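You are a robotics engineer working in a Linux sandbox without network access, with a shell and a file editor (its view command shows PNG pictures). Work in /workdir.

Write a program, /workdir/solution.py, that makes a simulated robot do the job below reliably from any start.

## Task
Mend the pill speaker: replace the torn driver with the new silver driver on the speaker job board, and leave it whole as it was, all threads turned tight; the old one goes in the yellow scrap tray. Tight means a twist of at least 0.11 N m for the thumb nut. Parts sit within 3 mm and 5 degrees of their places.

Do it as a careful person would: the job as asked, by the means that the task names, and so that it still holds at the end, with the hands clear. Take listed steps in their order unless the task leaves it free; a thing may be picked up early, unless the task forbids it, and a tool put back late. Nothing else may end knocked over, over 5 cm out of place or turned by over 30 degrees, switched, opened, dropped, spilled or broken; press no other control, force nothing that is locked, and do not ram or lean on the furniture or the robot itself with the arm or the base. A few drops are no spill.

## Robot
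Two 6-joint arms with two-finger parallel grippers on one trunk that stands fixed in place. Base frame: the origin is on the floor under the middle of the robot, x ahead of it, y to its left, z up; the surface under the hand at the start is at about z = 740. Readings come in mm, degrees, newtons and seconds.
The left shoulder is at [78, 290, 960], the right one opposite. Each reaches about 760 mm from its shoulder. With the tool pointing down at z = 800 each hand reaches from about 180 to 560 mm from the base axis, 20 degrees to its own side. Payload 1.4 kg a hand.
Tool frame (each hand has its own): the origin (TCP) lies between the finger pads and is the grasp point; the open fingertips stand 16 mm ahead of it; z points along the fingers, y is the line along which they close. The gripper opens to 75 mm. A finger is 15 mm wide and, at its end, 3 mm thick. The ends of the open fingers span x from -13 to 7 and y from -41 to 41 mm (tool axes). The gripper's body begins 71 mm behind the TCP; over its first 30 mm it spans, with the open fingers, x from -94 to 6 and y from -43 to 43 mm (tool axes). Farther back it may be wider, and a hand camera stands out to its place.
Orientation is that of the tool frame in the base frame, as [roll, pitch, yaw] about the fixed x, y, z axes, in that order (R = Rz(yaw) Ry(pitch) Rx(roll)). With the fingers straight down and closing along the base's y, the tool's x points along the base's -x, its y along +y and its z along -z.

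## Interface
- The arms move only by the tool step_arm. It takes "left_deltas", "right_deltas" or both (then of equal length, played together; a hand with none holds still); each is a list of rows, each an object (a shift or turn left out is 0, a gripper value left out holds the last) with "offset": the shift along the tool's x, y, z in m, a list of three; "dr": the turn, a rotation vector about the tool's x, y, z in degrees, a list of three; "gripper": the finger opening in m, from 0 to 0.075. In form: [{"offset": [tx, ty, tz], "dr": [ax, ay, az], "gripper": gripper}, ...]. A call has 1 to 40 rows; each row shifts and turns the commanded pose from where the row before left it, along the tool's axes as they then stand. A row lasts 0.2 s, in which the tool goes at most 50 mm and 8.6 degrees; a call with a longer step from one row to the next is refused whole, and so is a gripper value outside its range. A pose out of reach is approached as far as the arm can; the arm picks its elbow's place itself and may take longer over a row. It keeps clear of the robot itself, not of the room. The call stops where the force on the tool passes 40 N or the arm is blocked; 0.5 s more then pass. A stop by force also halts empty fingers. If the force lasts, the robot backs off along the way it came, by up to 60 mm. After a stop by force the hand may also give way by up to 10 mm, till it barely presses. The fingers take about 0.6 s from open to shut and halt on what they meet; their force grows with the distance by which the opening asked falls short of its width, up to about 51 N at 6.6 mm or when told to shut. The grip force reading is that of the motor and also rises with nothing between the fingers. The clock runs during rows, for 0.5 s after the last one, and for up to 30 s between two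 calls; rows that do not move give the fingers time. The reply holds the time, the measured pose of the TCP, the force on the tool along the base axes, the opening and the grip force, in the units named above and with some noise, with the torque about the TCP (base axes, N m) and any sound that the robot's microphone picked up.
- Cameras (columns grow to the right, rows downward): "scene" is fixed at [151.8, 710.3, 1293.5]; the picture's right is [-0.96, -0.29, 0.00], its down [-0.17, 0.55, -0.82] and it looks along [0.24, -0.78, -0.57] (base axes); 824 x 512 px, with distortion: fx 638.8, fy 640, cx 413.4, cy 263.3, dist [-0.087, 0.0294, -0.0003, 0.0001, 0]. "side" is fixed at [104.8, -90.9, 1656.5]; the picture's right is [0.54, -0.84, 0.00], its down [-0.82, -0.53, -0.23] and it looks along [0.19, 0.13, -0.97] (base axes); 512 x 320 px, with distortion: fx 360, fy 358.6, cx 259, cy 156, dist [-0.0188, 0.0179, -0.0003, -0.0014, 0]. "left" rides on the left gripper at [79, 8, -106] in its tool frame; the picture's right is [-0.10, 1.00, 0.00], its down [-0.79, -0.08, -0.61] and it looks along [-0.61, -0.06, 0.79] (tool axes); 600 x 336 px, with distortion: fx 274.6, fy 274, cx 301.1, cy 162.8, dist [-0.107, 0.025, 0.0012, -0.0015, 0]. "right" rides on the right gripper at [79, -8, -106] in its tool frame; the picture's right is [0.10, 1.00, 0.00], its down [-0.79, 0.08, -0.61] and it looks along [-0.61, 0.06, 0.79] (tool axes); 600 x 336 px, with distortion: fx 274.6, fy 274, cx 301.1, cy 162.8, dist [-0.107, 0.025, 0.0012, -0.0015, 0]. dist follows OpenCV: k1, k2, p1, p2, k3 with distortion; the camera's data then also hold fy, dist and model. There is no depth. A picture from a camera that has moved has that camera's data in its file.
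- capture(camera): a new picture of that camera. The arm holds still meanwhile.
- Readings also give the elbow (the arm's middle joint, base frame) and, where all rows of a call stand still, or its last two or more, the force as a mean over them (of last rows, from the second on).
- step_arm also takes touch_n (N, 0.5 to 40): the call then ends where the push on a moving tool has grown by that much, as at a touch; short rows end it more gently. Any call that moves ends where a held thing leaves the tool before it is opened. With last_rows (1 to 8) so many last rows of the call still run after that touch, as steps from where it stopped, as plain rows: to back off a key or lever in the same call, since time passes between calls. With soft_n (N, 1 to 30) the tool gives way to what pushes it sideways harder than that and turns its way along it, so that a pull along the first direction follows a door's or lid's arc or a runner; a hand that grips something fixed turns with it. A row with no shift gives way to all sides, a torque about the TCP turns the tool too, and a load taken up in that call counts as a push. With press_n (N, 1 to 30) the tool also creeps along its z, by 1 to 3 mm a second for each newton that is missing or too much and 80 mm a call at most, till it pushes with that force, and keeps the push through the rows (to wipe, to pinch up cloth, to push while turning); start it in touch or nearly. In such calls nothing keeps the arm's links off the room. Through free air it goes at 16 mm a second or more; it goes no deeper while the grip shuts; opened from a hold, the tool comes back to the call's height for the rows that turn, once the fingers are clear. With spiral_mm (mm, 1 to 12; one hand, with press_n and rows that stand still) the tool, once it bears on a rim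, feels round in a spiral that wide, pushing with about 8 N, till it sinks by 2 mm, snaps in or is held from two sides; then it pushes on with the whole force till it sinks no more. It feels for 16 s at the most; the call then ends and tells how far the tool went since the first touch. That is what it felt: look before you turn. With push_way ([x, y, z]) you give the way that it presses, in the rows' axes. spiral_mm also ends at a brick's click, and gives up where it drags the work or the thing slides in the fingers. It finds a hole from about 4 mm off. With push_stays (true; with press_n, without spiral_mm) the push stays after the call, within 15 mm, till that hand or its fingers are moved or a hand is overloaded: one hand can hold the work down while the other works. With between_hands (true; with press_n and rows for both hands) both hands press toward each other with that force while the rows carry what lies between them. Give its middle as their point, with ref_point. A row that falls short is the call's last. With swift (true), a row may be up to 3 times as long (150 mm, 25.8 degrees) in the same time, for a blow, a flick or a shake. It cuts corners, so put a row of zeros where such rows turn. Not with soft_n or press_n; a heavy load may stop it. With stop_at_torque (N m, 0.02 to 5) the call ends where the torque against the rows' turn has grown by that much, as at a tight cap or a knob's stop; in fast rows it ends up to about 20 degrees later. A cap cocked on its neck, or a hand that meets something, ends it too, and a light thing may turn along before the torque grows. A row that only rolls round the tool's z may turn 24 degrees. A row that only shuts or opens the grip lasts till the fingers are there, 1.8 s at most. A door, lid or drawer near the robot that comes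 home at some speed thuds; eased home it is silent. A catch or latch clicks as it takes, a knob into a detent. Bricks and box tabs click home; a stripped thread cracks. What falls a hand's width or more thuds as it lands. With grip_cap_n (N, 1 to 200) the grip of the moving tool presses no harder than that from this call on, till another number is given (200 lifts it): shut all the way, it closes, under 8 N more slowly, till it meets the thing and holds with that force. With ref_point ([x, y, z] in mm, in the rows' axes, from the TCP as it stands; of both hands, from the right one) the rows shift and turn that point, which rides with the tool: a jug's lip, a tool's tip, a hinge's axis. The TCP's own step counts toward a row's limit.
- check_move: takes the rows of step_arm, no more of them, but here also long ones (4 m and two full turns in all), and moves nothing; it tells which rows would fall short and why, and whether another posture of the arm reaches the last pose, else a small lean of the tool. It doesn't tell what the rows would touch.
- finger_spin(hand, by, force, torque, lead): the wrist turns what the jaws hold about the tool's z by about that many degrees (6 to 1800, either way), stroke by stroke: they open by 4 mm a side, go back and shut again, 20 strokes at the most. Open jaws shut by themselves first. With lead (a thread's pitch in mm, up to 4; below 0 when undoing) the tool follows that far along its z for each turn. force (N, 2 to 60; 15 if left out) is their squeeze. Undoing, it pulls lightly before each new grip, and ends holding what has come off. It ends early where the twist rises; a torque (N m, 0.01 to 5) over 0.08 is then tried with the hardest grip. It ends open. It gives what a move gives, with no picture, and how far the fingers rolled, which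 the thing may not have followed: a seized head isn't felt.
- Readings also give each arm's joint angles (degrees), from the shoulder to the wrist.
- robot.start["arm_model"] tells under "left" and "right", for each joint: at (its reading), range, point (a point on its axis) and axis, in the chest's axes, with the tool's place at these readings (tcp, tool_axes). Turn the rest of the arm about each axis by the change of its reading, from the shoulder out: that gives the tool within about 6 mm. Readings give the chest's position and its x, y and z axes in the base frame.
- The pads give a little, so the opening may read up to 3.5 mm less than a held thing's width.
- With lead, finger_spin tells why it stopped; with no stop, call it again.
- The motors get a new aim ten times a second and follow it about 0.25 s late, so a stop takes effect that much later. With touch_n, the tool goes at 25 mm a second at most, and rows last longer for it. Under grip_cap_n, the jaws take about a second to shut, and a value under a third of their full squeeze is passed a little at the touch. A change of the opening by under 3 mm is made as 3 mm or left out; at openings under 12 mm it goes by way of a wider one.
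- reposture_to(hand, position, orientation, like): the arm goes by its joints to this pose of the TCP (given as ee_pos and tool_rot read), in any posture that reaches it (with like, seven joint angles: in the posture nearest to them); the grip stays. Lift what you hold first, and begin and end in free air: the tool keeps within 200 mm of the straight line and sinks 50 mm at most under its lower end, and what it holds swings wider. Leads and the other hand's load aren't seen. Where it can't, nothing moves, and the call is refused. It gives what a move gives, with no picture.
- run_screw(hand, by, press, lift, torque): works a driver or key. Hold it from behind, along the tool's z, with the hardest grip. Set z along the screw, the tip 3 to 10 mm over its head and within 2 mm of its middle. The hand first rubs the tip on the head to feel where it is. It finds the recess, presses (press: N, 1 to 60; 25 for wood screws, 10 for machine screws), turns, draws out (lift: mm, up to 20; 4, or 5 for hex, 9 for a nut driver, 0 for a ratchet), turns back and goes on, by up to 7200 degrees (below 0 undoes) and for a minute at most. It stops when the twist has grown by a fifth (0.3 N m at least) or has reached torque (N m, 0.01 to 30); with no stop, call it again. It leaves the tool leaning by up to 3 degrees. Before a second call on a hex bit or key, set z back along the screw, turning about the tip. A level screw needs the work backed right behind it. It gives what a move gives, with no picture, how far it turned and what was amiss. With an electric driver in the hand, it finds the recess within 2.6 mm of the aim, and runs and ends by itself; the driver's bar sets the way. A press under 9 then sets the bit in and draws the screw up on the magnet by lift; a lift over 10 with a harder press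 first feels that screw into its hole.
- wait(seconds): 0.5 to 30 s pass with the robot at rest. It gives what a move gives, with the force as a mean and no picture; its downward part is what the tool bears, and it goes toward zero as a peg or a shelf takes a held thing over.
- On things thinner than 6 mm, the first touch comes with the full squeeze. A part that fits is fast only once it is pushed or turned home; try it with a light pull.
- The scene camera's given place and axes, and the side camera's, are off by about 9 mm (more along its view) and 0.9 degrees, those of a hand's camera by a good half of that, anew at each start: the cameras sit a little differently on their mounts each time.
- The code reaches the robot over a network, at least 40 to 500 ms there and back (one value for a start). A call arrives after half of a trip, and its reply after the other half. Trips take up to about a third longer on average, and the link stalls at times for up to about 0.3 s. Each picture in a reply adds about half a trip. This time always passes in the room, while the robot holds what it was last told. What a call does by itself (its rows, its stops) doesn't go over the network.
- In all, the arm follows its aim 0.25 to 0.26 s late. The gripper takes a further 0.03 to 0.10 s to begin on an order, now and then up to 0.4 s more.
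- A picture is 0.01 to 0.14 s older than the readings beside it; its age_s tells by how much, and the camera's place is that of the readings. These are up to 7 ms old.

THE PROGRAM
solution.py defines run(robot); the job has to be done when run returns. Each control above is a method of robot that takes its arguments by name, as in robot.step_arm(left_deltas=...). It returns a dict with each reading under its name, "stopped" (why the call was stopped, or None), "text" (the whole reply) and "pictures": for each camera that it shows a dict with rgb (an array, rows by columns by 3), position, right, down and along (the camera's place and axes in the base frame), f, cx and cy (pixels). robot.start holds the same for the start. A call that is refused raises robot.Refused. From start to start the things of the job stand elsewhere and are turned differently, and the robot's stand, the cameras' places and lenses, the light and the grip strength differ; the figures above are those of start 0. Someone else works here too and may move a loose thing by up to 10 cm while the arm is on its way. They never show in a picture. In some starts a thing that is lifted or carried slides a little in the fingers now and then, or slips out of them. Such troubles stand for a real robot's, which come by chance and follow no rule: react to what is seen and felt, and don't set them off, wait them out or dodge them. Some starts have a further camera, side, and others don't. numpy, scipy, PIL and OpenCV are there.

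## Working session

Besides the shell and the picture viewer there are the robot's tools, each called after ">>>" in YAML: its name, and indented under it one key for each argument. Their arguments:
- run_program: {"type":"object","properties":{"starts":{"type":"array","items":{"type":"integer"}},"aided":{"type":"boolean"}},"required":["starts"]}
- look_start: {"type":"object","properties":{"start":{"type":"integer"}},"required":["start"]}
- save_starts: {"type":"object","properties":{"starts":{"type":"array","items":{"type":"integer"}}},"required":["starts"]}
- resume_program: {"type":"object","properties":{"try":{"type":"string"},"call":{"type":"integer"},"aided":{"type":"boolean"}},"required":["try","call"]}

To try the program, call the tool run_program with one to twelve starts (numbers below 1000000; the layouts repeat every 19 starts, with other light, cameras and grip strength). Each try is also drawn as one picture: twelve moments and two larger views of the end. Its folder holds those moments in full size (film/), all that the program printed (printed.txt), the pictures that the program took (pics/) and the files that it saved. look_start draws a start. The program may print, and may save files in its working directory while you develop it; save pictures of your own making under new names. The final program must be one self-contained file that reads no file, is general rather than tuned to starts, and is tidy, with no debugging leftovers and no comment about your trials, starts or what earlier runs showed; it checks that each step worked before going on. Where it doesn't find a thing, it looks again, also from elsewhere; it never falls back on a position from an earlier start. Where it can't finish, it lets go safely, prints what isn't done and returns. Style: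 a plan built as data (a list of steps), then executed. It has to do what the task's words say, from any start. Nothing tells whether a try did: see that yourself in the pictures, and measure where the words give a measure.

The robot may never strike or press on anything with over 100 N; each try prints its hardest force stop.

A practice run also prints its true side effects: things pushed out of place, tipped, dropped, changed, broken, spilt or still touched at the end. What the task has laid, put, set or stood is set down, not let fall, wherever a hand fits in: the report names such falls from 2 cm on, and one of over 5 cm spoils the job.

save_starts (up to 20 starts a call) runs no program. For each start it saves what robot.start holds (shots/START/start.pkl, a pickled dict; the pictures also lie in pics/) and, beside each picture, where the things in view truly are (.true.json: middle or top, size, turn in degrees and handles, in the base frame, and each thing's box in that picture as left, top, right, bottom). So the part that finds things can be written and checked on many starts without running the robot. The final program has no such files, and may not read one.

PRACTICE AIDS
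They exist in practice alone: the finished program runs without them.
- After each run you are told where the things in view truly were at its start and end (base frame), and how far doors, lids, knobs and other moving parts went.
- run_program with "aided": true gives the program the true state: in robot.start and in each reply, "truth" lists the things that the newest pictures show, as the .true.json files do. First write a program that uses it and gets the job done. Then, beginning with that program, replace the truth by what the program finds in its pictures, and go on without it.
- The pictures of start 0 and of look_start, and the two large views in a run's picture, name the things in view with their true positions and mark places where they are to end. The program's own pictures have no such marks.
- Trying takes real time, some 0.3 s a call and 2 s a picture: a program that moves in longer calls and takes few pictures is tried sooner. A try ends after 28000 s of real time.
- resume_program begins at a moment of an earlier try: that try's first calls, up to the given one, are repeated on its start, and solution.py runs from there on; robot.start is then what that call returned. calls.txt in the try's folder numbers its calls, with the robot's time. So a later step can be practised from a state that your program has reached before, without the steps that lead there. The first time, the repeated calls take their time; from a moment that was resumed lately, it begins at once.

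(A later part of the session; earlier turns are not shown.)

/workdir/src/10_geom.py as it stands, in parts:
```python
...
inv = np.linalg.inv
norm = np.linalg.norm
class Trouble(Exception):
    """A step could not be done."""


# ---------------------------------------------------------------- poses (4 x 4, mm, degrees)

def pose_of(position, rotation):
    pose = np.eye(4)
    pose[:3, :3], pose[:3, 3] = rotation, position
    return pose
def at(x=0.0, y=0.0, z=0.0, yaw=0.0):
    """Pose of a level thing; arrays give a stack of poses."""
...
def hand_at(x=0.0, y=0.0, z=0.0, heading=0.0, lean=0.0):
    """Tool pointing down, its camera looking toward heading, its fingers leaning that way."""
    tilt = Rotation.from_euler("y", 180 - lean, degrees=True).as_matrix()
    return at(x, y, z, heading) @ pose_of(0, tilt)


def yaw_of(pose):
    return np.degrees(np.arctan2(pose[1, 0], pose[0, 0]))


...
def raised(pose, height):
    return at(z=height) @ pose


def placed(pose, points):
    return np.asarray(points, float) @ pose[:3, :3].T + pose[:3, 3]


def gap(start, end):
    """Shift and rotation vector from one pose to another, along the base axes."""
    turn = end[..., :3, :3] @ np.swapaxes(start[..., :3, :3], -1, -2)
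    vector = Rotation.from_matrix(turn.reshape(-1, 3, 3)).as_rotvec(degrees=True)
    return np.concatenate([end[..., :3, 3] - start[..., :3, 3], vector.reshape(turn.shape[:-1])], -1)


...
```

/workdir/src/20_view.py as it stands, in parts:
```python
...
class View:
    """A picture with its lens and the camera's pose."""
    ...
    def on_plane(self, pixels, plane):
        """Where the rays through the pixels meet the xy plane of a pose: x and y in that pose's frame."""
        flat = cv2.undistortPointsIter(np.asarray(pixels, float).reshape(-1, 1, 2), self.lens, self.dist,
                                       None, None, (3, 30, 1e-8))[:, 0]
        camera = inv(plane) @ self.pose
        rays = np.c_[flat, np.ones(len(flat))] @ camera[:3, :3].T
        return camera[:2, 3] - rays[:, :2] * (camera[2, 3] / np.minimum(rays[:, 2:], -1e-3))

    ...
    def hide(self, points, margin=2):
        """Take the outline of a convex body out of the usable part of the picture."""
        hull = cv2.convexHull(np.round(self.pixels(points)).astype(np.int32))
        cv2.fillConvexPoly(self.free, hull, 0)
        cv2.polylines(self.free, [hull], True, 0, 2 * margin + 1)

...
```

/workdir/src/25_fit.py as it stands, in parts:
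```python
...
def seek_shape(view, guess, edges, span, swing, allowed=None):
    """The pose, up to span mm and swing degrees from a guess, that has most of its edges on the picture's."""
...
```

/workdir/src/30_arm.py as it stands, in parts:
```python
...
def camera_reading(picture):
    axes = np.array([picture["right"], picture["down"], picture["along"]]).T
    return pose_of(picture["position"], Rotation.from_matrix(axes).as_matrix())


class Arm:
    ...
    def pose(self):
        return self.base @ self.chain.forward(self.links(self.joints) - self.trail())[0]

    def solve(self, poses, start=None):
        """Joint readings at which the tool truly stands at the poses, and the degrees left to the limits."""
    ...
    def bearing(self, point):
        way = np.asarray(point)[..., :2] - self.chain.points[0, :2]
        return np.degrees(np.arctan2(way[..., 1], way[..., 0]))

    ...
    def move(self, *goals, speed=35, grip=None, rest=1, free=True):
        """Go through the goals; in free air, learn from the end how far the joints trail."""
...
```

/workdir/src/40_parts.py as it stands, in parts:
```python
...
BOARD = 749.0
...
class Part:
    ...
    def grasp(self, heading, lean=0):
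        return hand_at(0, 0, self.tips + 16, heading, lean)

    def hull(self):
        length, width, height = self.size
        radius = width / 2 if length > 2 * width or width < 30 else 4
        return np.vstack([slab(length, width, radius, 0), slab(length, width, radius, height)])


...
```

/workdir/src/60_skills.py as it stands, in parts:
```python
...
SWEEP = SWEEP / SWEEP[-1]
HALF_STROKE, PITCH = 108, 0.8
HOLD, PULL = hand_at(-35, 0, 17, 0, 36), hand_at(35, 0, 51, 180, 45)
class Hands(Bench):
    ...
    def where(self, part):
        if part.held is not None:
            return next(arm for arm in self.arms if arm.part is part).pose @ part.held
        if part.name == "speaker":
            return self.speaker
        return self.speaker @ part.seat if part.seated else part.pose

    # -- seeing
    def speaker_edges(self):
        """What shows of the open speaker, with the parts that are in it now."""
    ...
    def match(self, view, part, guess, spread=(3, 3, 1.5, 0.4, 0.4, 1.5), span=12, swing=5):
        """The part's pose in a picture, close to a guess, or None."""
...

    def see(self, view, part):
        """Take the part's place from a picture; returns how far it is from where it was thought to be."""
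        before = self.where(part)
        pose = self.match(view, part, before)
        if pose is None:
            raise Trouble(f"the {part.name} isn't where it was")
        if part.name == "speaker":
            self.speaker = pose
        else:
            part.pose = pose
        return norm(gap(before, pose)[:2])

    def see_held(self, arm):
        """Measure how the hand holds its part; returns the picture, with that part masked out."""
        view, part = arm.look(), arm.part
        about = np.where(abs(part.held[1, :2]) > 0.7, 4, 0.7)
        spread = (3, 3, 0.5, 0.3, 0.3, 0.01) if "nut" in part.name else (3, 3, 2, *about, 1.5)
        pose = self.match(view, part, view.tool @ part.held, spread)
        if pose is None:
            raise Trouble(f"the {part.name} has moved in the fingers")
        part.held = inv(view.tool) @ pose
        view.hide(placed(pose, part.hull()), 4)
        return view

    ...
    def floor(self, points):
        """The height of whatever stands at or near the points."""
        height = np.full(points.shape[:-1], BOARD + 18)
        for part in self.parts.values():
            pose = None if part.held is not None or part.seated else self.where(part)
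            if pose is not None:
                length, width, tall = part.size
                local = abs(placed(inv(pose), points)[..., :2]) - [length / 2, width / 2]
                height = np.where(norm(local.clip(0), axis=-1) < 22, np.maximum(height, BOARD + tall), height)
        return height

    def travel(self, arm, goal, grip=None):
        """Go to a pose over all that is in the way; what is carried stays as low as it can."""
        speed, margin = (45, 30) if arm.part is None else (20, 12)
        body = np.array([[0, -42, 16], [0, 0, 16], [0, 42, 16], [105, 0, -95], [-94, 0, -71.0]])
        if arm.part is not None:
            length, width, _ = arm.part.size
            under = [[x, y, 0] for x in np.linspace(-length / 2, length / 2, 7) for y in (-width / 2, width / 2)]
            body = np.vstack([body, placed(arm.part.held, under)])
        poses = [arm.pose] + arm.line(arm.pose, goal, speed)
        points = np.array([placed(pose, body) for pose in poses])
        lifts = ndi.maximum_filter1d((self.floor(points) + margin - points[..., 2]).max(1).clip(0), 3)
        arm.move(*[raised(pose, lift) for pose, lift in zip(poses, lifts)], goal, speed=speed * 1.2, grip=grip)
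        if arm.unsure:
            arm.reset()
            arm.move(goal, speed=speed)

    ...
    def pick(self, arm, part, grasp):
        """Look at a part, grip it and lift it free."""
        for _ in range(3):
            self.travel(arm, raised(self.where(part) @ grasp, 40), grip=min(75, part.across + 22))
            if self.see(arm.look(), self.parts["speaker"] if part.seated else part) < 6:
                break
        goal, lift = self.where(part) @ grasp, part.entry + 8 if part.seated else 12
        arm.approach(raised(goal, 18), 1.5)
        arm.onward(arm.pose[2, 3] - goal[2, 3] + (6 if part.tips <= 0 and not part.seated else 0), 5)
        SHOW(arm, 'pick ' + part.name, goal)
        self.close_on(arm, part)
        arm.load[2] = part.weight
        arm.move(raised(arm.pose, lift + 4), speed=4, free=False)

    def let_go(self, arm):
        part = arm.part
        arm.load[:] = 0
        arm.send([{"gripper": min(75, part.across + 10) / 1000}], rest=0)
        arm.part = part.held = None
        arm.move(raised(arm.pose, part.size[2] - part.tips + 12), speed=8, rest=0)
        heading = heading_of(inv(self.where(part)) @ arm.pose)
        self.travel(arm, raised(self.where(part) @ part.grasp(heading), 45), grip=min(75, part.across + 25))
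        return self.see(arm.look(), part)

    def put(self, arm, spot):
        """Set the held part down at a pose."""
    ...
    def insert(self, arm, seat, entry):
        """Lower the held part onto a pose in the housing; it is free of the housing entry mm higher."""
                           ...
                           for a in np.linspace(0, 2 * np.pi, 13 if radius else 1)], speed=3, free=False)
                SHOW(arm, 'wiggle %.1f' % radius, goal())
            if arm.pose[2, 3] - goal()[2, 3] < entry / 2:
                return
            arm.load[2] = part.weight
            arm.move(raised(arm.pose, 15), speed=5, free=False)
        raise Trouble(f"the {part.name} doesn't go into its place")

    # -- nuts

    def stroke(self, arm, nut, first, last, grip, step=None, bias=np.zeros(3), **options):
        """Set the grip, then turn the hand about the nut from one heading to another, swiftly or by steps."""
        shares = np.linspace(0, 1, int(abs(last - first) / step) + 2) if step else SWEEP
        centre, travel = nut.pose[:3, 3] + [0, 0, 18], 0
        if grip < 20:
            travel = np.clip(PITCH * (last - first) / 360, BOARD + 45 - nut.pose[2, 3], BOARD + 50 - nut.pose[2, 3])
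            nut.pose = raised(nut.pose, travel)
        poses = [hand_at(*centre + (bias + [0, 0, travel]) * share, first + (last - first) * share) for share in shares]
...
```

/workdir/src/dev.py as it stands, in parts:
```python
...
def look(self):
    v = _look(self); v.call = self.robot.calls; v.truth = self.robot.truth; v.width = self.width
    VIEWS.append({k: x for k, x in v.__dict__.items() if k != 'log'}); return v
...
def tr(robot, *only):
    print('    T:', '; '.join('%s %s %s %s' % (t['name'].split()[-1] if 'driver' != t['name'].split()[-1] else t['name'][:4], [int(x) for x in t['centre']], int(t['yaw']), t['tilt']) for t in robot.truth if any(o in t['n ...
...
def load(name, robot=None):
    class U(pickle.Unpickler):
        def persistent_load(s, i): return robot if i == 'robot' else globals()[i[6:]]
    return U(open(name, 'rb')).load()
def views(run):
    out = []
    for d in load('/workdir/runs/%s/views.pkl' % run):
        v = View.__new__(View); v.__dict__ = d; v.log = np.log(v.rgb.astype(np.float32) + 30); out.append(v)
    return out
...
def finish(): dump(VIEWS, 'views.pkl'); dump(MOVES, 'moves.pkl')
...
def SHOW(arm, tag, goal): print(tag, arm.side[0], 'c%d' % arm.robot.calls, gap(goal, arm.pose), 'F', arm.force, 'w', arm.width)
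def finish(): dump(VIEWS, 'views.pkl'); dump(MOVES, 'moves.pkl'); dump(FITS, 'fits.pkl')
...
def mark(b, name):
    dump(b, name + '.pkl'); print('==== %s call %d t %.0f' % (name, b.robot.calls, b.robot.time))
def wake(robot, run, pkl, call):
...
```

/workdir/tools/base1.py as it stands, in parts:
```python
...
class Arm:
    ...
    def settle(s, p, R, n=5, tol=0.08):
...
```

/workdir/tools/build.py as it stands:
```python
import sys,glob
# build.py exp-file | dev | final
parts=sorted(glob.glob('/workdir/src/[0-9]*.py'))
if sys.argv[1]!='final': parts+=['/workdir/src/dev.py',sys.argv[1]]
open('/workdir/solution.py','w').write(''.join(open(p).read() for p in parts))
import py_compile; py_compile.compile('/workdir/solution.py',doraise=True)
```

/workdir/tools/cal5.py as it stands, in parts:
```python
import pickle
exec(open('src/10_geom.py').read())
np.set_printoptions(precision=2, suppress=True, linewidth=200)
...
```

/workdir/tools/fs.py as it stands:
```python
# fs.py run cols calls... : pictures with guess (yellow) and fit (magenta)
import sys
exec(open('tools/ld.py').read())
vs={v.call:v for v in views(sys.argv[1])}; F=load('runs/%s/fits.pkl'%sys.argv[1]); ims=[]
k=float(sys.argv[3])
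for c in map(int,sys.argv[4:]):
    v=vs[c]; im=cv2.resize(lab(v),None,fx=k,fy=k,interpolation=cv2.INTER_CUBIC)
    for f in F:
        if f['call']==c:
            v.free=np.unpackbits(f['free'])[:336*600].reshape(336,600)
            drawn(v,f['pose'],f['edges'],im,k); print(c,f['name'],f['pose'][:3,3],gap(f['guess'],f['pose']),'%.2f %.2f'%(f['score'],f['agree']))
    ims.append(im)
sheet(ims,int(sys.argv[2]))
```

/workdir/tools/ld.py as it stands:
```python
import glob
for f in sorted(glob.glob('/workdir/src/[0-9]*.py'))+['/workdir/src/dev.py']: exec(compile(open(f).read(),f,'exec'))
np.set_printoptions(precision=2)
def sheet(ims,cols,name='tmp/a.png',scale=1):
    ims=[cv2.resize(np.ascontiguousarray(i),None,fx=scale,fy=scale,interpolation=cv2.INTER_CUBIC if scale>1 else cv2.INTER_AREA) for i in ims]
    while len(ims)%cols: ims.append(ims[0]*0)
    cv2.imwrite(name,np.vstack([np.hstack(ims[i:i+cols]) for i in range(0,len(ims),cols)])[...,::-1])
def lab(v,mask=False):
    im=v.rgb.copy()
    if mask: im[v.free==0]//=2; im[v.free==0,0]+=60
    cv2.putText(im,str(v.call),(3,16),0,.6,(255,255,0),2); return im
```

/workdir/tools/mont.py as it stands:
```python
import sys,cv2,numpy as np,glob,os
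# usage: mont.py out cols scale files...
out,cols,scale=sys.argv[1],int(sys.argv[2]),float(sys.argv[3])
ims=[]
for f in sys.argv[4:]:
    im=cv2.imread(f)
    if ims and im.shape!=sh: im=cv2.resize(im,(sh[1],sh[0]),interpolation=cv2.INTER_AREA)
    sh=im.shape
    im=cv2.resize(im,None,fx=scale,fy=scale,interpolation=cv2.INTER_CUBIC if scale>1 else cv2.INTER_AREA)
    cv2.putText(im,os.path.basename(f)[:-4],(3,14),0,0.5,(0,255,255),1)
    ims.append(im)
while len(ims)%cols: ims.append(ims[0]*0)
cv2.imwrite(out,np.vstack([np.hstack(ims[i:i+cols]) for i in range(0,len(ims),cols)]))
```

>>> resume_program:
  try: "021_start0"
  call: 128
  aided: true

```text
start 0: the program crashed; ended at 390 s after 57 calls; force stops 0; side effects: pill clamp is still touched; picture: runs/025_start0/film.png
truly, at the start (base frame, mm): pill speaker housing middle [405.0, 91.0, 776.0], turned -109.0 degrees; silver driver middle [323.0, 259.0, 762.0], turned -83.0 degrees; pill speaker grille middle [405.0, 91.0, 790.0], turned -109.0 degrees; yellow scrap tray top [291.0, -118.0, 753.0], turned 148.0 degrees; scrap tray middle [291.0, -118.0, 759.0], turned -32.0 degrees; speaker job board middle [315.0, 46.0, 744.0], turned -89.0 degrees; parts rest middle [220.0, 44.0, 756.0], turned -89.0 degrees; solder reel middle [181.0, -340.0, 754.0], turned -85.0 degrees; speaker leaflet middle [612.0, 61.0, 873.0], turned -90.0 degrees; solder reel middle [181.0, -426.0, 754.0], turned -94.0 degrees; wooden caddy middle [421.0, -430.0, 762.0], turned -90.0 degrees
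truly, at the end (base frame, mm): pill speaker housing middle [402.0, 90.0, 776.0], turned -104.0 degrees; silver driver middle [323.0, 259.0, 762.0], turned -83.0 degrees; silver driver middle [392.0, 43.0, 775.0], turned -104.0 degrees; driver gasket middle [403.0, 90.0, 787.0], turned -104.0 degrees; clamp plate middle [194.0, 213.0, 774.0], turned -90.0 degrees; thumb nut middle [383.0, 242.0, 754.0], turned -170.0 degrees; thumb nut middle [335.0, 146.0, 754.0], turned -95.0 degrees; pill speaker grille middle [417.0, 310.0, 768.0], turned -45.0 degrees; torn driver middle [414.0, 136.0, 775.0], turned -104.0 degrees; yellow scrap tray top [291.0, -118.0, 753.0], turned 148.0 degrees; parts rest middle [220.0, 44.0, 756.0], turned -89.0 degrees; speaker job board middle [315.0, 46.0, 744.0], turned -89.0 degrees; solder reel middle [181.0, -340.0, 754.0], turned -85.0 degrees; solder reel middle [181.0, -426.0, 754.0], turned -94.0 degrees; wooden caddy middle [421.0, -430.0, 762.0], turned -90.0 degrees; flux tin middle [181.0, -510.0, 755.0], turned -90.0 degrees
stroke 1 l c134 [ 0.2  0.2 -1.6  0.1 -0.  -1. ] F [ 4.8 -1.5  1.1] w 18.9
stroke 2 l c137 [ 0.1 -2.7 -3.5 -0.6  0.2 -0.8] F [ 5.4 -2.9  0.2] w 20.1
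stroke 3 l c140 [ 0.6  0.5 -3.4 -0.1  0.  -0.6] F [ 5.7 -2.2  0.1] w 19.0
stroke 4 l c143 [ 0.7  2.6 -1.7  0.1  0.3 -0.7] F [ 5.8 -3.   0.4] w 18.9
stroke 5 l c146 [-2.2 -1.1 -1.8 -0.4  0.5 -0.8] F [ 4.8 -2.2  1.4] w 19.7
stroke 6 l c149 [-1.8 -0.1 -1.   0.1  0.5 -0.8] F [ 4.7 -2.5  0.7] w 19.0
stroke 7 l c152 [-1.9 -0.6 -1.4  0.1  0.5 -0.8] F [ 5.3 -3.3  0.9] w 19.4
stroke 8 l c155 [-2.4 -1.9 -0.9 -0.2  0.6 -1. ] F [ 5.5 -2.5  1. ] w 20.1
stroke 9 l c158 [-0.2 -0.6 -0.8  0.1 -0.1 -0.8] F [ 5.2 -3.   0.9] w 18.9
stroke 10 l c161 [-1.1  0.9 -0.4  0.   0.9 -0.8] F [ 4.8 -1.9  0.1] w 19.9
stroke 11 l c164 [-0.8 -0.6 -0.5 -0.1  0.5 -0.9] F [ 5.9 -2.8  1.3] w 18.9
lift [ 0.6  0.5  0.3  0.  -0.1 -0.4] l c167 [-1.1  0.7 18.   0.8  0.9 -0. ] F [-0.1 -0.4 -4.1] w 18.9
    T: housing [402, 90, 776] -104 0; nut [359, 197, 754] -176 0; nut [379, 0, 822] -2 2
put right nut l c171 [ 0.7 -2.1 -0.  -0.   0.  -0.4] F [ 2.  -2.5  5.7] w 18.9
    T: housing [402, 90, 776] -104 0; nut [383, 242, 754] -170 0; nut [335, 146, 754] -95 0
[340.2 147.4 748.7]
==== right call 175 t 370
pick plate l c180 [-0.8  0.4  0.4 -0.2  0.1 -0.4] F [0.8 0.2 1.7] w 51.9
    T: gasket [403, 90, 787] -104 0; plate [401, 91, 815] -104 1
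Traceback (most recent call last):
  File "solution.py", line 1260, in run
    b.put(L, at(203, 215, BOARD, 90)); tr(robot, 'plate', 'gasket'); print(P['plate'].pose[:3, 3], yaw_of(P['plate'].pose)); mark(b, 'plate')
    ~~~~~^^^^^^^^^^^^^^^^^^^^^^^^^^^^
  File "solution.py", line 988, in put
    self.see_held(arm)
    ~~~~~~~~~~~~~^^^^^
  File "solution.py", line 912, in see_held
    raise Trouble(f"the {part.name} has moved in the fingers")
<run_path>.Trouble: the plate has moved in the fingers
```

```bash
cd /workdir && python tools/fs.py 025_start0 2 1.6 177 182 185; python - <<'EOF'
exec(open('tools/ld.py').read())
print([v.call for v in views('025_start0')][-6:])
EOF
```

```text
177 speaker [405.79  91.23 749.04] [ 0.63  2.18 -1.21 -0.07  0.01 -0.84] 0.60 0.55
182 plate [407.08  91.44 789.18] [ 1.35 -0.4  -0.48 -0.22 -0.63  0.21] 0.63 0.83
185 plate [196.27 226.34 767.35] [-4.22 11.99  0.08  0.03 -0.02  4.44] 0.07 0.00
[167, 169, 175, 177, 182, 185]
```

View /workdir/tmp/a.png

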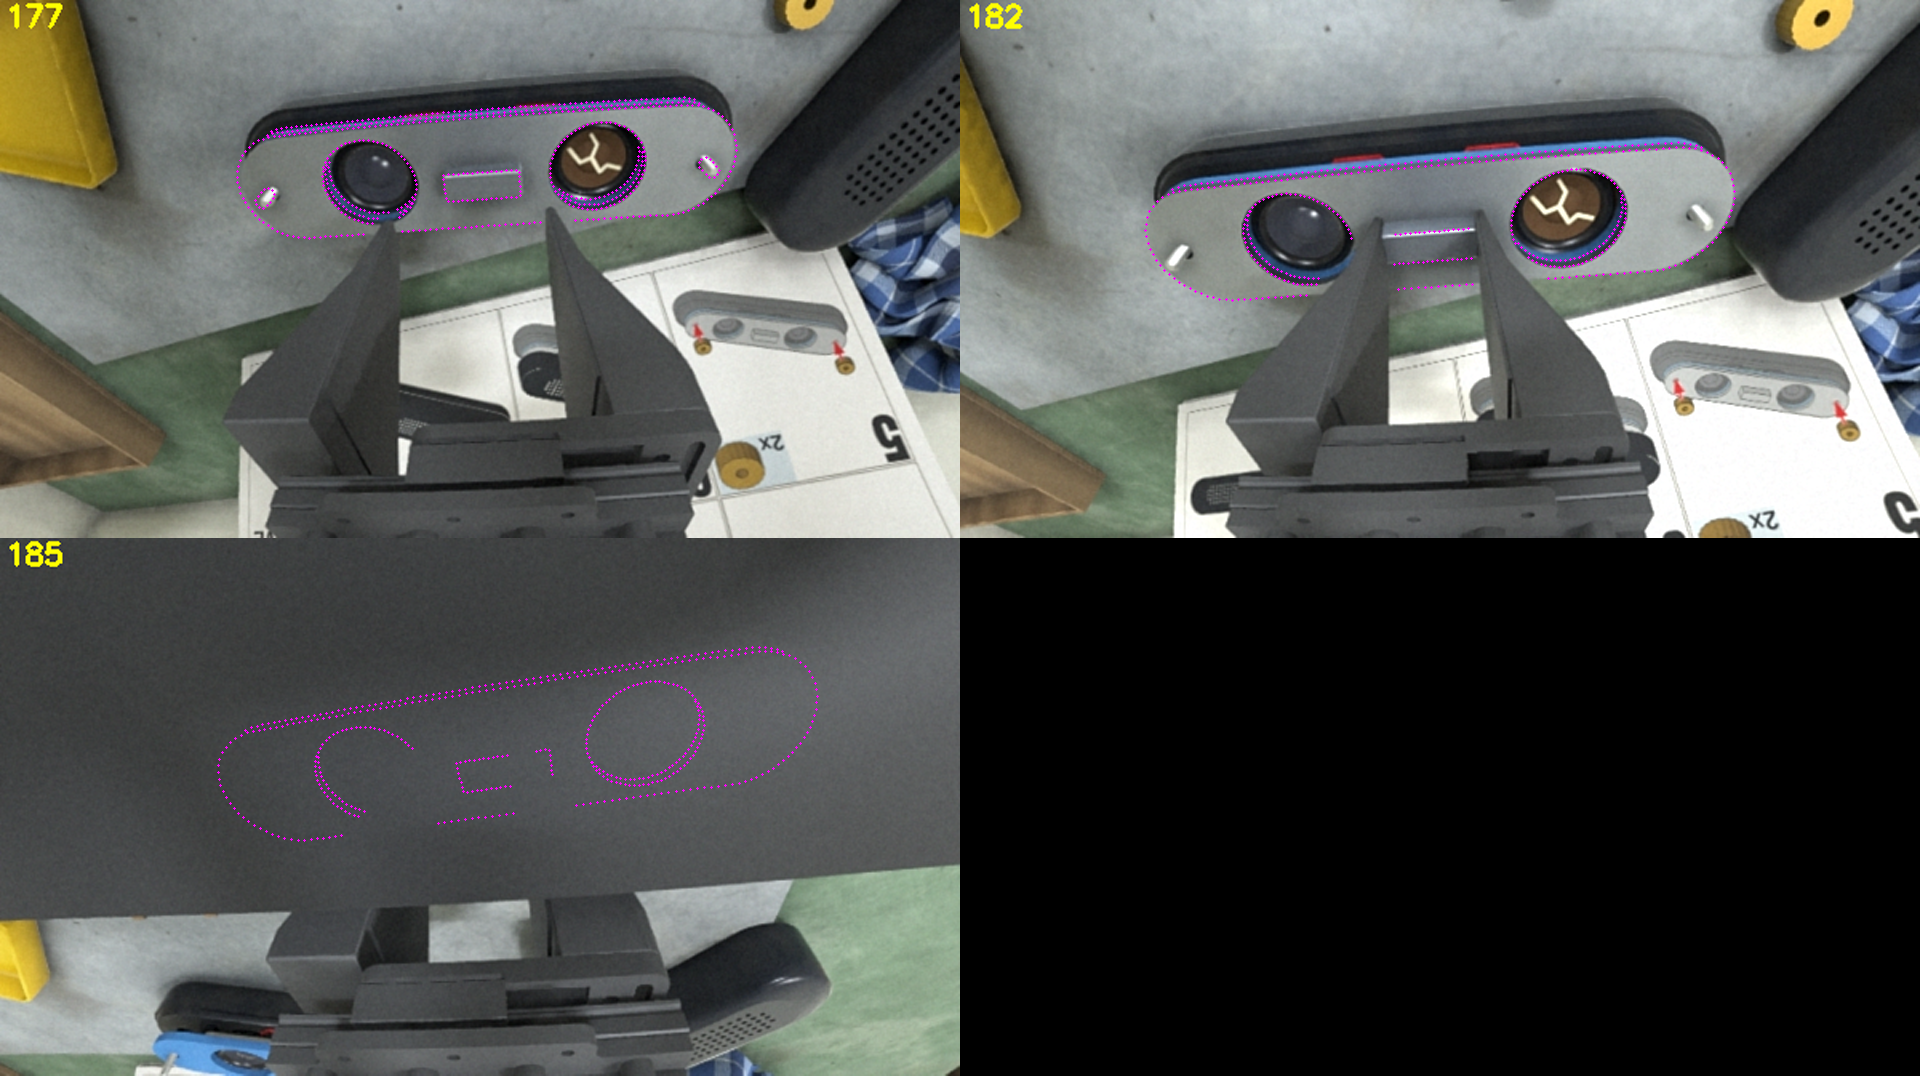

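```bash
cd /workdir && python - <<'EOF'
exec(open('tools/ld.py').read())
v=views('025_start0')[-1]
st=pickle.load(open('shots/0/start.pkl','rb'))
print(st['arm_model']['left']['point'], v.pose[:3,3])
sc=View(st['pictures']['scene'],camera_reading(st['pictures']['scene']))
for z in (800,840,860,870,880,890):
    print(z, v.on_plane([[20/1.6,(917-538)/1.6],[940/1.6,(866-538)/1.6]],at(z=z)).ravel(), sc.on_plane([[488,510],[555,215],[575,122]],at(z=z)).ravel())
EOF
python tools/mont.py 2>/dev/null | head -1; ls shots/0 shots/0/pics
```

```text
[[60.0, 300.0, -40.9], [77.5, 290.4, 0.0], [77.5, 290.4, 0.0], [127.1, 263.2, 257.9], [344.6, 144.0, 303.5], [378.7, 125.3, 229.2], [343.9, 144.7, 194.3]] [118.75 226.85 900.27]
800 [234.46  27.27 237.21 380.7 ] [ 184.    378.13  186.67 -145.37  188.79 -521.19]
840 [188.3  106.89 189.96 319.33] [ 181.39  405.06  183.84  -76.02  185.8  -421.37]
860 [165.22 146.69 166.33 288.64] [ 180.09  418.52  182.43  -41.34  184.3  -371.46]
870 [153.68 166.6  154.51 273.3 ] [ 179.43  425.25  181.72  -24.    183.55 -346.51]
880 [142.14 186.5  142.7  257.96] [ 178.78  431.98  181.02   -6.66  182.8  -321.55]
890 [130.6  206.4  130.88 242.61] [ 178.13  438.71  180.31   10.68  182.05 -296.6 ]
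shots/0:
pics
start.pkl

shots/0/pics:
000_left.json
000_left.png
000_left.true.json
000_right.json
000_right.png
000_right.true.json
000_scene.json
000_scene.png
000_scene.true.json
000_side.json
000_side.png
000_side.true.json
```

View /workdir/runs/025_start0/film.png

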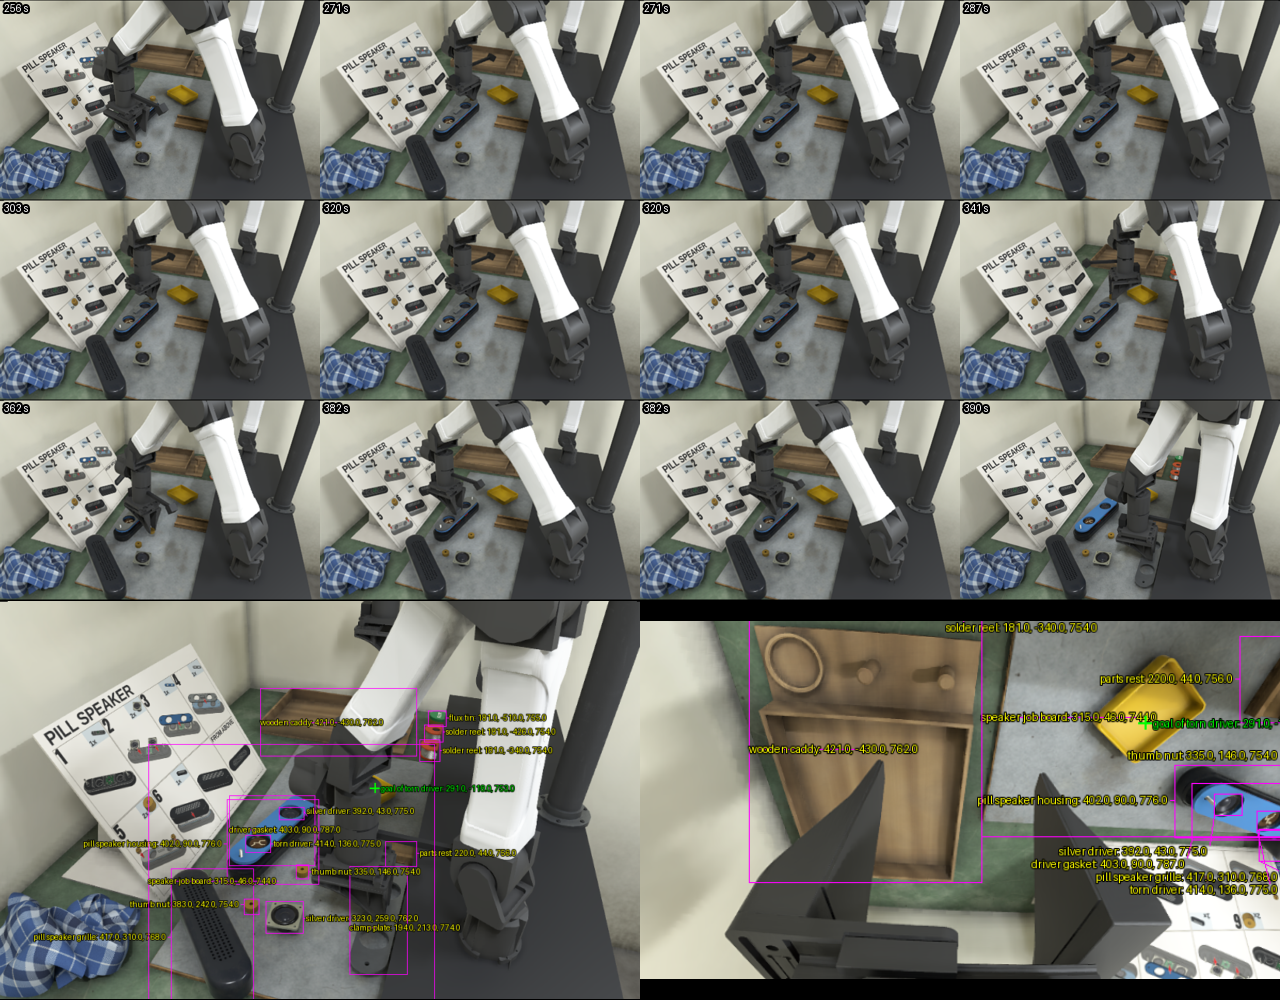

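```bash
cd /workdir
python - <<'EOF'
p='src/60_skills.py'; s=open(p).read()
s=s.replace('''        height = np.full(points.shape[:-1], BOARD + 18)
''','''        height = np.where(points[..., 0] < SHELF_X, SHELF_TOP, BOARD + 18)
''')
s=s.replace('''        body = np.array([[0, -42, 16], [0, 0, 16], [0, 42, 16], [105, 0, -95], [-94, 0, -71.0]])
''','''        body = HAND
''')
s=s.replace('''HALF_STROKE, PITCH''','''SHELF_X, SHELF_TOP = 190, 846       # the robot's own base plate stands out over the bench
HAND = np.array([[x, y * side, z] for side in (1, -1)
                 for x, y, z in ((0, 0, 16), (0, 42, 16), (-49, 45, -32), (-94, 43, -71), (6, 55, -71), (100, 25, -95))])
HALF_STROKE, PITCH''')
a=s.index('    def see(self'); e=s.index('    def see_held')
s=s[:a]+'''    def settle(self, part, pose):
        if part.name == "speaker":
            self.speaker = pose
        else:
            part.pose = pose

    def see(self, view, part):
        """Take the part's place from a picture; returns how far it is from where it was thought to be."""
        before = self.where(part)
        pose = self.match(view, part, before)
        if pose is None:
            raise Lost(part)
        self.settle(part, pose)
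        return norm(gap(before, pose)[:2])

    def search(self, arm, part):
        """Look for a part from above, round the place where it was last."""
        last = self.where(part)
        edges = part.edges or self.speaker_edges()
        for ahead, swing in ((0, 0), (70, 40), (-70, -40), (0, 80), (0, -80)):
            heading = arm.bearing(last[:3, 3]) + swing
            pose = at(*last[:2, 3], BOARD + 150, heading) @ hand_at(ahead - 35)
            if arm.solve(pose)[1] < 3:
                continue
            self.travel(arm, pose, grip=75)
            view = arm.look()
            for other in self.parts.values():
                if other is not part and other.edges is part.edges and other.held is None and self.where(other) is not None:
                    view.hide(placed(self.where(other), other.hull()), 5)
            guess = seek_shape(view, last, edges, 130, 0 if "nut" in part.name else 45)[0]
            pose = self.match(view, part, guess)
            if pose is not None:
                return self.settle(part, pose)
        raise Trouble(f"the {part.name} isn't to be found")

'''+s[e:]
s=s.replace('''        for _ in range(3):
            self.travel(arm, raised(self.where(part) @ grasp, 40), grip=min(75, part.across + 22))
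            if self.see(arm.look(), self.parts["speaker"] if part.seated else part) < 6:
                break
''','''        for _ in range(4):
            self.travel(arm, raised(self.where(part) @ grasp, 40), grip=min(75, part.across + 22))
            try:
                if self.see(arm.look(), self.parts["speaker"] if part.seated else part) < 6:
                    break
            except Lost as lost:
                self.search(arm, lost.part)
''')
s=s.replace('''        if part.name == "speaker":
            self.speaker = pose
        part.pose = pose
        self.let_go''','''        self.settle(part, pose)
        self.let_go''')
s=s.replace('''    # -- nuts
''','''    def fit(self, arm):
        """Put the held part into its seat and let go of it."""
        part = arm.part
        self.insert(arm, part.seat, part.entry)
        arm.load[2] = part.weight - 5
        arm.move(self.speaker @ part.seat @ inv(part.held), speed=3, free=False)
        SHOW(arm, 'seated', self.speaker @ part.seat @ inv(part.held))
        part.seated = True
        self.let_go(arm)

    # -- nuts
''')
s=s.replace("        return self.see(arm.look(), part)\n","        return self.see(arm.look(), self.parts['speaker'] if part.seated else part)\n")
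open(p,'w').write(s)
p='src/10_geom.py'; s=open(p).read()
s=s.replace('''    """A step could not be done."""
''','''    """A step could not be done."""


class Lost(Trouble):
    def __init__(self, part):
        super().__init__(f"the {part.name} isn't where it was")
        self.part = part
''')
open(p,'w').write(s)
EOF
cat > exp/e14.py <<'EOF'
def run(robot):
    robot, b = wake(robot, '025_start0', 'right', 175); L, R = b.arms; P = b.parts
    try:
        n = P['right nut']; g = n.grasp(L.bearing(n.pose[:3, 3]) - yaw_of(n.pose)); b.pick(L, n, g); b.put(L, at(360, 195, BOARD, yaw_of(n.pose))); tr(robot, 'nut')
        b.pick(L, P['plate'], P['plate'].grasp(270)); tr(robot, 'plate', 'gasket')
        b.put(L, at(266, 250, BOARD, 90)); tr(robot, 'plate', 'gasket'); print(P['plate'].pose[:3, 3], yaw_of(P['plate'].pose)); mark(b, 'plate')
        b.pick(L, P['gasket'], P['gasket'].grasp(180)); tr(robot, 'plate', 'gasket')
        b.put(L, at(325, 70, BOARD, 79)); tr(robot, 'plate', 'gasket'); print(P['gasket'].pose[:3, 3], yaw_of(P['gasket'].pose)); mark(b, 'gasket')
        b.pick(L, P['torn driver'], P['torn driver'].grasp(180)); tr(robot, 'torn')
        b.put(L, at(325, 325, BOARD, 135)); tr(robot, 'torn'); mark(b, 'torn')
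        N = P['new driver']; N.pose = at(328, 262, BOARD, 7); N.seat = P['torn driver'].seat
        b.pick(L, N, N.grasp(0)); tr(robot, 'silver'); mark(b, 'newheld')
        N.seat = N.seat @ at(yaw=180)
        b.fit(L); tr(robot, 'silver', 'housing'); mark(b, 'newin')
    finally:
        finish()
EOF
python tools/build.py exp/e14.py
```

```text
(no output)
```

>>> resume_program:
  try: "025_start0"
  call: 175
  aided: true

```text
start 0: the program ran to its end; ended at 526 s after 88 calls; force stops 0; side effects: none; picture: runs/026_start0/film.png
truly, at the start (base frame, mm): pill speaker housing middle [405.0, 91.0, 776.0], turned -109.0 degrees; silver driver middle [323.0, 259.0, 762.0], turned -83.0 degrees; pill speaker grille middle [405.0, 91.0, 790.0], turned -109.0 degrees; yellow scrap tray top [291.0, -118.0, 753.0], turned 148.0 degrees; scrap tray middle [291.0, -118.0, 759.0], turned -32.0 degrees; speaker job board middle [315.0, 46.0, 744.0], turned -89.0 degrees; parts rest middle [220.0, 44.0, 756.0], turned -89.0 degrees; solder reel middle [181.0, -340.0, 754.0], turned -85.0 degrees; speaker leaflet middle [612.0, 61.0, 873.0], turned -90.0 degrees; solder reel middle [181.0, -426.0, 754.0], turned -94.0 degrees; wooden caddy middle [421.0, -430.0, 762.0], turned -90.0 degrees
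truly, at the end (base frame, mm): pill speaker housing middle [402.0, 90.0, 776.0], turned -104.0 degrees; silver driver middle [413.0, 137.0, 775.0], turned 167.0 degrees; silver driver middle [391.0, 43.0, 775.0], turned -104.0 degrees; driver gasket middle [319.0, 69.0, 751.0], turned -101.0 degrees; clamp plate middle [265.0, 248.0, 755.0], turned -90.0 degrees; thumb nut middle [383.0, 242.0, 754.0], turned -170.0 degrees; thumb nut middle [354.0, 192.0, 754.0], turned -98.0 degrees; pill speaker grille middle [419.0, 311.0, 768.0], turned -47.0 degrees; torn driver middle [321.0, 321.0, 762.0], turned -47.0 degrees; yellow scrap tray top [291.0, -118.0, 753.0], turned 148.0 degrees; speaker job board middle [315.0, 46.0, 744.0], turned -89.0 degrees; speaker leaflet middle [612.0, 61.0, 873.0], turned -90.0 degrees; solder reel middle [181.0, -340.0, 754.0], turned -85.0 degrees; parts rest middle [220.0, 44.0, 756.0], turned -89.0 degrees; solder reel middle [181.0, -426.0, 754.0], turned -94.0 degrees; wooden caddy middle [421.0, -430.0, 762.0], turned -90.0 degrees
pick right nut l c179 [-1.1 -2.3 -0.3 -0.2  0.1  0. ] F [0.3 0.4 7.2] w 41.8
put right nut l c186 [ 0.1 -1.2 -0.7 -0.   0.1 -0.1] F [ 1.5 -1.8  6.9] w 18.7
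    T: nut [383, 242, 754] -170 0; nut [354, 192, 754] -98 0
pick plate l c196 [ 0.3 -1.2  0.1  0.3 -0.1  0. ] F [1.3 1.7 2.2] w 51.7
    T: gasket [403, 89, 787] -104 0; plate [401, 89, 814] -104 1
put plate l c203 [ 1.3 -1.   5.4 -0.3 -0.  -0.3] F [-1.5 -0.1 15.2] w 31.1
    T: gasket [403, 89, 787] -104 0; plate [265, 248, 755] -90 0
[271.2 249.8 749. ] 89.94120214692731
==== plate call 207 t 421
pick gasket l c212 [-1.  -0.1  0.5  0.1 -0.2 -0.2] F [-0.6  1.5  2. ] w 72.1
    T: gasket [401, 90, 811] -103 1; plate [265, 248, 755] -90 0
put gasket l c219 [-0.8 -0.5  0.3 -0.2  0.2 -0.1] F [-3.1 -1.   5.7] w 49.0
    T: gasket [319, 69, 751] -101 0; plate [265, 248, 755] -90 0
[323.5  69.  749.3] 78.99036226379722
==== gasket call 223 t 451
pick torn driver l c228 [-1.4  0.6 -0.5 -0.1  0.2 -0. ] F [0.4 0.9 2.2] w 69.0
    T: torn [411, 137, 797] -104 1
put torn driver l c235 [ 0.6 -1.5  3.1 -0.2 -0.3  0.3] F [-2.  -0.1  9.3] w 45.1
    T: torn [321, 319, 762] -46 0
==== torn call 239 t 479
pick new driver l c244 [-0.5 -4.   2.4 -0.2 -0.1 -0.2] F [0.  0.3 5. ] w 67.8
    T: silv [323, 257, 775] -83 1; silv [391, 43, 775] -104 0
==== newheld call 247 t 494
hover new driver l c256 [-1.1  1.2 19.2  0.2  0.2  0. ] F [-0.2  0.8  1.8] w 45.2
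down new driver l c258 [ 0.1  0.3  1.2  0.5 -0.4 -0.1] F [-0.3  1.9  3.9] w 45.2
seated l c259 [ 0.2  0.1  0.7  0.3 -0.1 -0.3] F [-3.4  2.   5.5] w 45.2
    T: housing [402, 90, 776] -104 0; silv [413, 137, 775] 167 0; silv [391, 43, 775] -104 0
==== newin call 263 t 525
```

```bash
cd /workdir && python - <<'EOF'
exec(open('tools/ld.py').read())
vs={v.call:v for v in views('026_start0')}
for f in load('runs/026_start0/fits.pkl'): print(f['call'],f['name'],f['pose'][:3,3],gap(f['guess'],f['pose']),'%.2f %.2f'%(f['score'],f['agree']), 'in tool',(inv(vs[f['call']].tool)@f['pose'])[:3,3])
for m in load('runs/026_start0/moves.pkl'):
    if 197<m['call']<206 or 231<m['call']<246: print(m['call'],m['n'],m['pose'][:3,3],m['aim']-m['q'],m['F'],m['M'],m['w'],m['f'])
EOF
python tools/fs.py 026_start0 3 1.05 198 201 207 209 214 217 223 225 233 241 251 257 >/dev/null
```

```text
177 right nut [340.28 147.12 748.44] [ 0.09 -0.27 -0.22  0.   -0.01  0.04] 0.74 1.00 in tool [-1.08  0.29 53.75]
181 right nut [339.83 144.89 747.91] [ 0.61 -0.39  0.04 -0.   -0.   -0.  ] 0.58 0.80 in tool [-0.21 -0.04 15.96]
184 right nut [358.42 197.05 770.2 ] [-0.41  0.01 -0.03  0.    0.    0.  ] 0.59 0.76 in tool [ 0.16 -0.24 15.99]
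190 right nut [359.51 194.32 748.64] [-0.56  0.51 -0.36 -0.   -0.   -0.01] 0.74 1.00 in tool [-1.56  0.83 59.26]
192 speaker [405.9   89.96 749.64] [ 0.74  0.9  -0.62 -0.09 -0.05 -0.91] 0.61 0.58 in tool [ -2.12   8.18 101.65]
198 plate [406.05  90.11 790.07] [ 0.33 -0.02 -0.22 -0.6  -0.62 -0.55] 0.63 0.60 in tool [ 0.23 -0.23 20.17]
201 plate [262.05 248.46 767.56] [-3.28 -0.97 -0.1   0.29 -0.36  0.22] 0.52 0.48 in tool [ 3.52 -1.17 20.3 ]
207 plate [271.23 249.76 748.96] [ 3.9   0.81 -0.04 -0.01 -0.15  0.21] 0.49 0.67 in tool [-6.72  0.04 62.1 ]
209 speaker [407.48  90.39 751.03] [1.57 0.44 1.39 0.22 0.04 0.33] 0.72 0.71 in tool [ 3.62 -2.11 91.6 ]
214 gasket [407.06  90.85 786.05] [ 0.5   0.1  -0.61  0.98 -0.17 -0.17] 0.68 0.72 in tool [ 0.37  0.41 15.71]
217 gasket [321.38  69.58 769.21] [-0.28 -0.16 -0.95 -0.9   0.45  0.16] 0.74 0.75 in tool [ 0.18  0.16 16.66]
223 gasket [323.47  69.03 749.31] [-0.67 -0.45  0.31  0.27  0.02  0.1 ] 0.76 0.82 in tool [ 0.54  2.3  58.21]
225 speaker [406.63  91.22 750.05] [-0.85  0.82 -0.98  0.11 -0.   -0.17] 0.70 0.80 in tool [-49.78  -1.55  84.33]
230 torn driver [417.89 139.76 764.47] [0.67 2.1  1.43 0.57 0.01 0.27] 0.57 0.84 in tool [ 0.72  0.17 29.72]
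233 torn driver [323.42 324.24 771.01] [-0.21  0.15  0.26  0.14  0.08  0.8 ] 0.44 0.68 in tool [ 0.98  0.13 29.46]
239 torn driver [326.59 321.8  749.35] [ 0.86 -1.63  0.35 -0.05 -0.08 -0.86] 0.58 0.75 in tool [-1.75  3.66 76.34]
241 new driver [328.36 261.7  749.76] [ 0.36 -0.3   0.76  0.02 -0.03 -0.02] 0.74 0.87 in tool [ 4.09  0.01 70.52]
246 new driver [329.04 258.97 749.8 ] [ 0.39  0.19  0.57  0.33 -0.24 -0.46] 0.57 0.76 in tool [-1.51 -0.01 31.02]
249 new driver [354.98 139.49 826.36] [ 0.1  -0.03  0.03 -0.01 -0.18  0.17] 0.54 0.80 in tool [-1.52  0.09 30.99]
249 speaker [405.65  91.49 749.82] [-0.98  0.27 -0.22 -0.    0.05  0.6 ] 0.67 0.85 in tool [-36.96  60.3  107.46]
257 new driver [415.87 139.96 782.11] [ 0.2   0.37  0.44  0.29 -0.17 -0.03] 0.68 0.80 in tool [-1.11  0.2  30.56]
263 speaker [406.64  92.33 750.15] [ 1.    0.84  0.32 -0.05 -0.04  0.24] 0.78 0.80 in tool [-46.45   2.23  87.11]
199 8 [404.93  90.95 828.19] [ 0.17 -2.46 -0.76  0.86  0.23  0.27] [ 0.9  0.2 -3.9] [0.0, 0.0, -0.01] 31.5 29.4
200 15 [265.57 249.14 788.75] [-0.69  0.08  0.36  0.02  0.42 -0.93] [-0.9 -1.7  1.7] [-0.01, 0.05, 0.09] 31.1 28.2
202 3 [270.67 249.59 777.24] [-0.74  0.58 -0.94  0.05 -0.65 -0.68] [-3.8 -1.   0.6] [0.08, -0.01, 0.04] 31.1 28.5
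203 5 [271.2  249.9  774.69] [-0.53  2.03  1.22 -2.73 -0.33  0.89] [-1.5 -0.1 15.2] [0.0, -0.18, -0.09] 31.1 28.2
204 1 [271.12 249.23 768.58] [-0.44  0.82  0.95 -1.31 -0.08  0.59] [-0.2  -0.15  8.23] [-0.1, -0.05, -0.06] 40.0 0.1
205 4 [274.32 248.37 785.49] [-0.43 -2.02 -0.42  1.29 -0.12  0.25] [ 0.8  0.3 -3.1] [0.0, -0.04, -0.08] 40.1 0.2
232 17 [323.47 323.61 800.62] [-0.59  0.47  0.15 -0.25 -0.5   0.31] [-0.4 -0.4  2.3] [0.07, 0.07, -0.03] 45.1 30.2
234 4 [325.53 324.37 786.87] [-0.54  0.62  0.11 -0.   -0.62 -0.65] [-0.2 -2.   1.1] [0.01, 0.0, 0.06] 45.1 29.8
235 5 [325.92 322.91 781.53] [-0.6   1.74  0.62 -1.53 -0.73  0.21] [-2.  -0.1  9.3] [0.01, -0.05, -0.04] 45.1 29.8
236 1 [323.02 322.88 772.85] [-0.52  0.14  0.3  -0.46 -0.55  0.16] [-1.17 -0.24  5.88] [0.06, 0.02, -0.03] 56.1 0.2
237 4 [324.63 322.56 791.11] [-0.53 -1.73 -0.75  1.15 -0.54  0.1 ] [ 0.6  0.  -3. ] [0.01, -0.08, -0.06] 56.1 0.0
238 5 [322.36 320.39 825.94] [-0.23  0.51  0.22 -0.88  0.66 -0.05] [0.7 0.9 2. ] [-0.04, 0.09, -0.05] 71.1 0.0
240 11 [331.32 262.76 820.73] [ 0.26  0.41 -0.72  0.04  0.63  0.68] [-2.96  1.39  0.96] [-0.03, 0.09, -0.03] 68.2 0.0
242 7 [329.85 260.8  800.43] [ 0.16  0.45  0.63 -0.54  0.89  0.65] [0.3 1.3 2.2] [-0.05, 0.04, -0.04] 68.2 0.0
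243 7 [328.83 262.7  799.41] [ 0.29  0.43  0.58 -0.36  0.92  0.81] [0.  0.6 2.1] [-0.04, 0.02, -0.05] 68.2 0.1
244 4 [327.84 257.7  784.19] [-0.24  0.88  0.59 -0.79  1.06  0.18] [0.  0.3 5. ] [0.12, -0.01, -0.07] 67.8 0.0
245 1 [327.56 258.67 781.33] [-0.29  0.42  0.46 -0.34  0.6   0.04] [0.15 0.22 3.3 ] [-0.08, -0.05, -0.06] 45.2 28.2Traceback (most recent call last):
  File "/workdir/tools/fs.py", line 7, in <module>
    v=vs[c]; im=cv2.resize(lab(v),None,fx=k,fy=k,interpolation=cv2.INTER_CUBIC)
      ~~^^^
KeyError: 251
```

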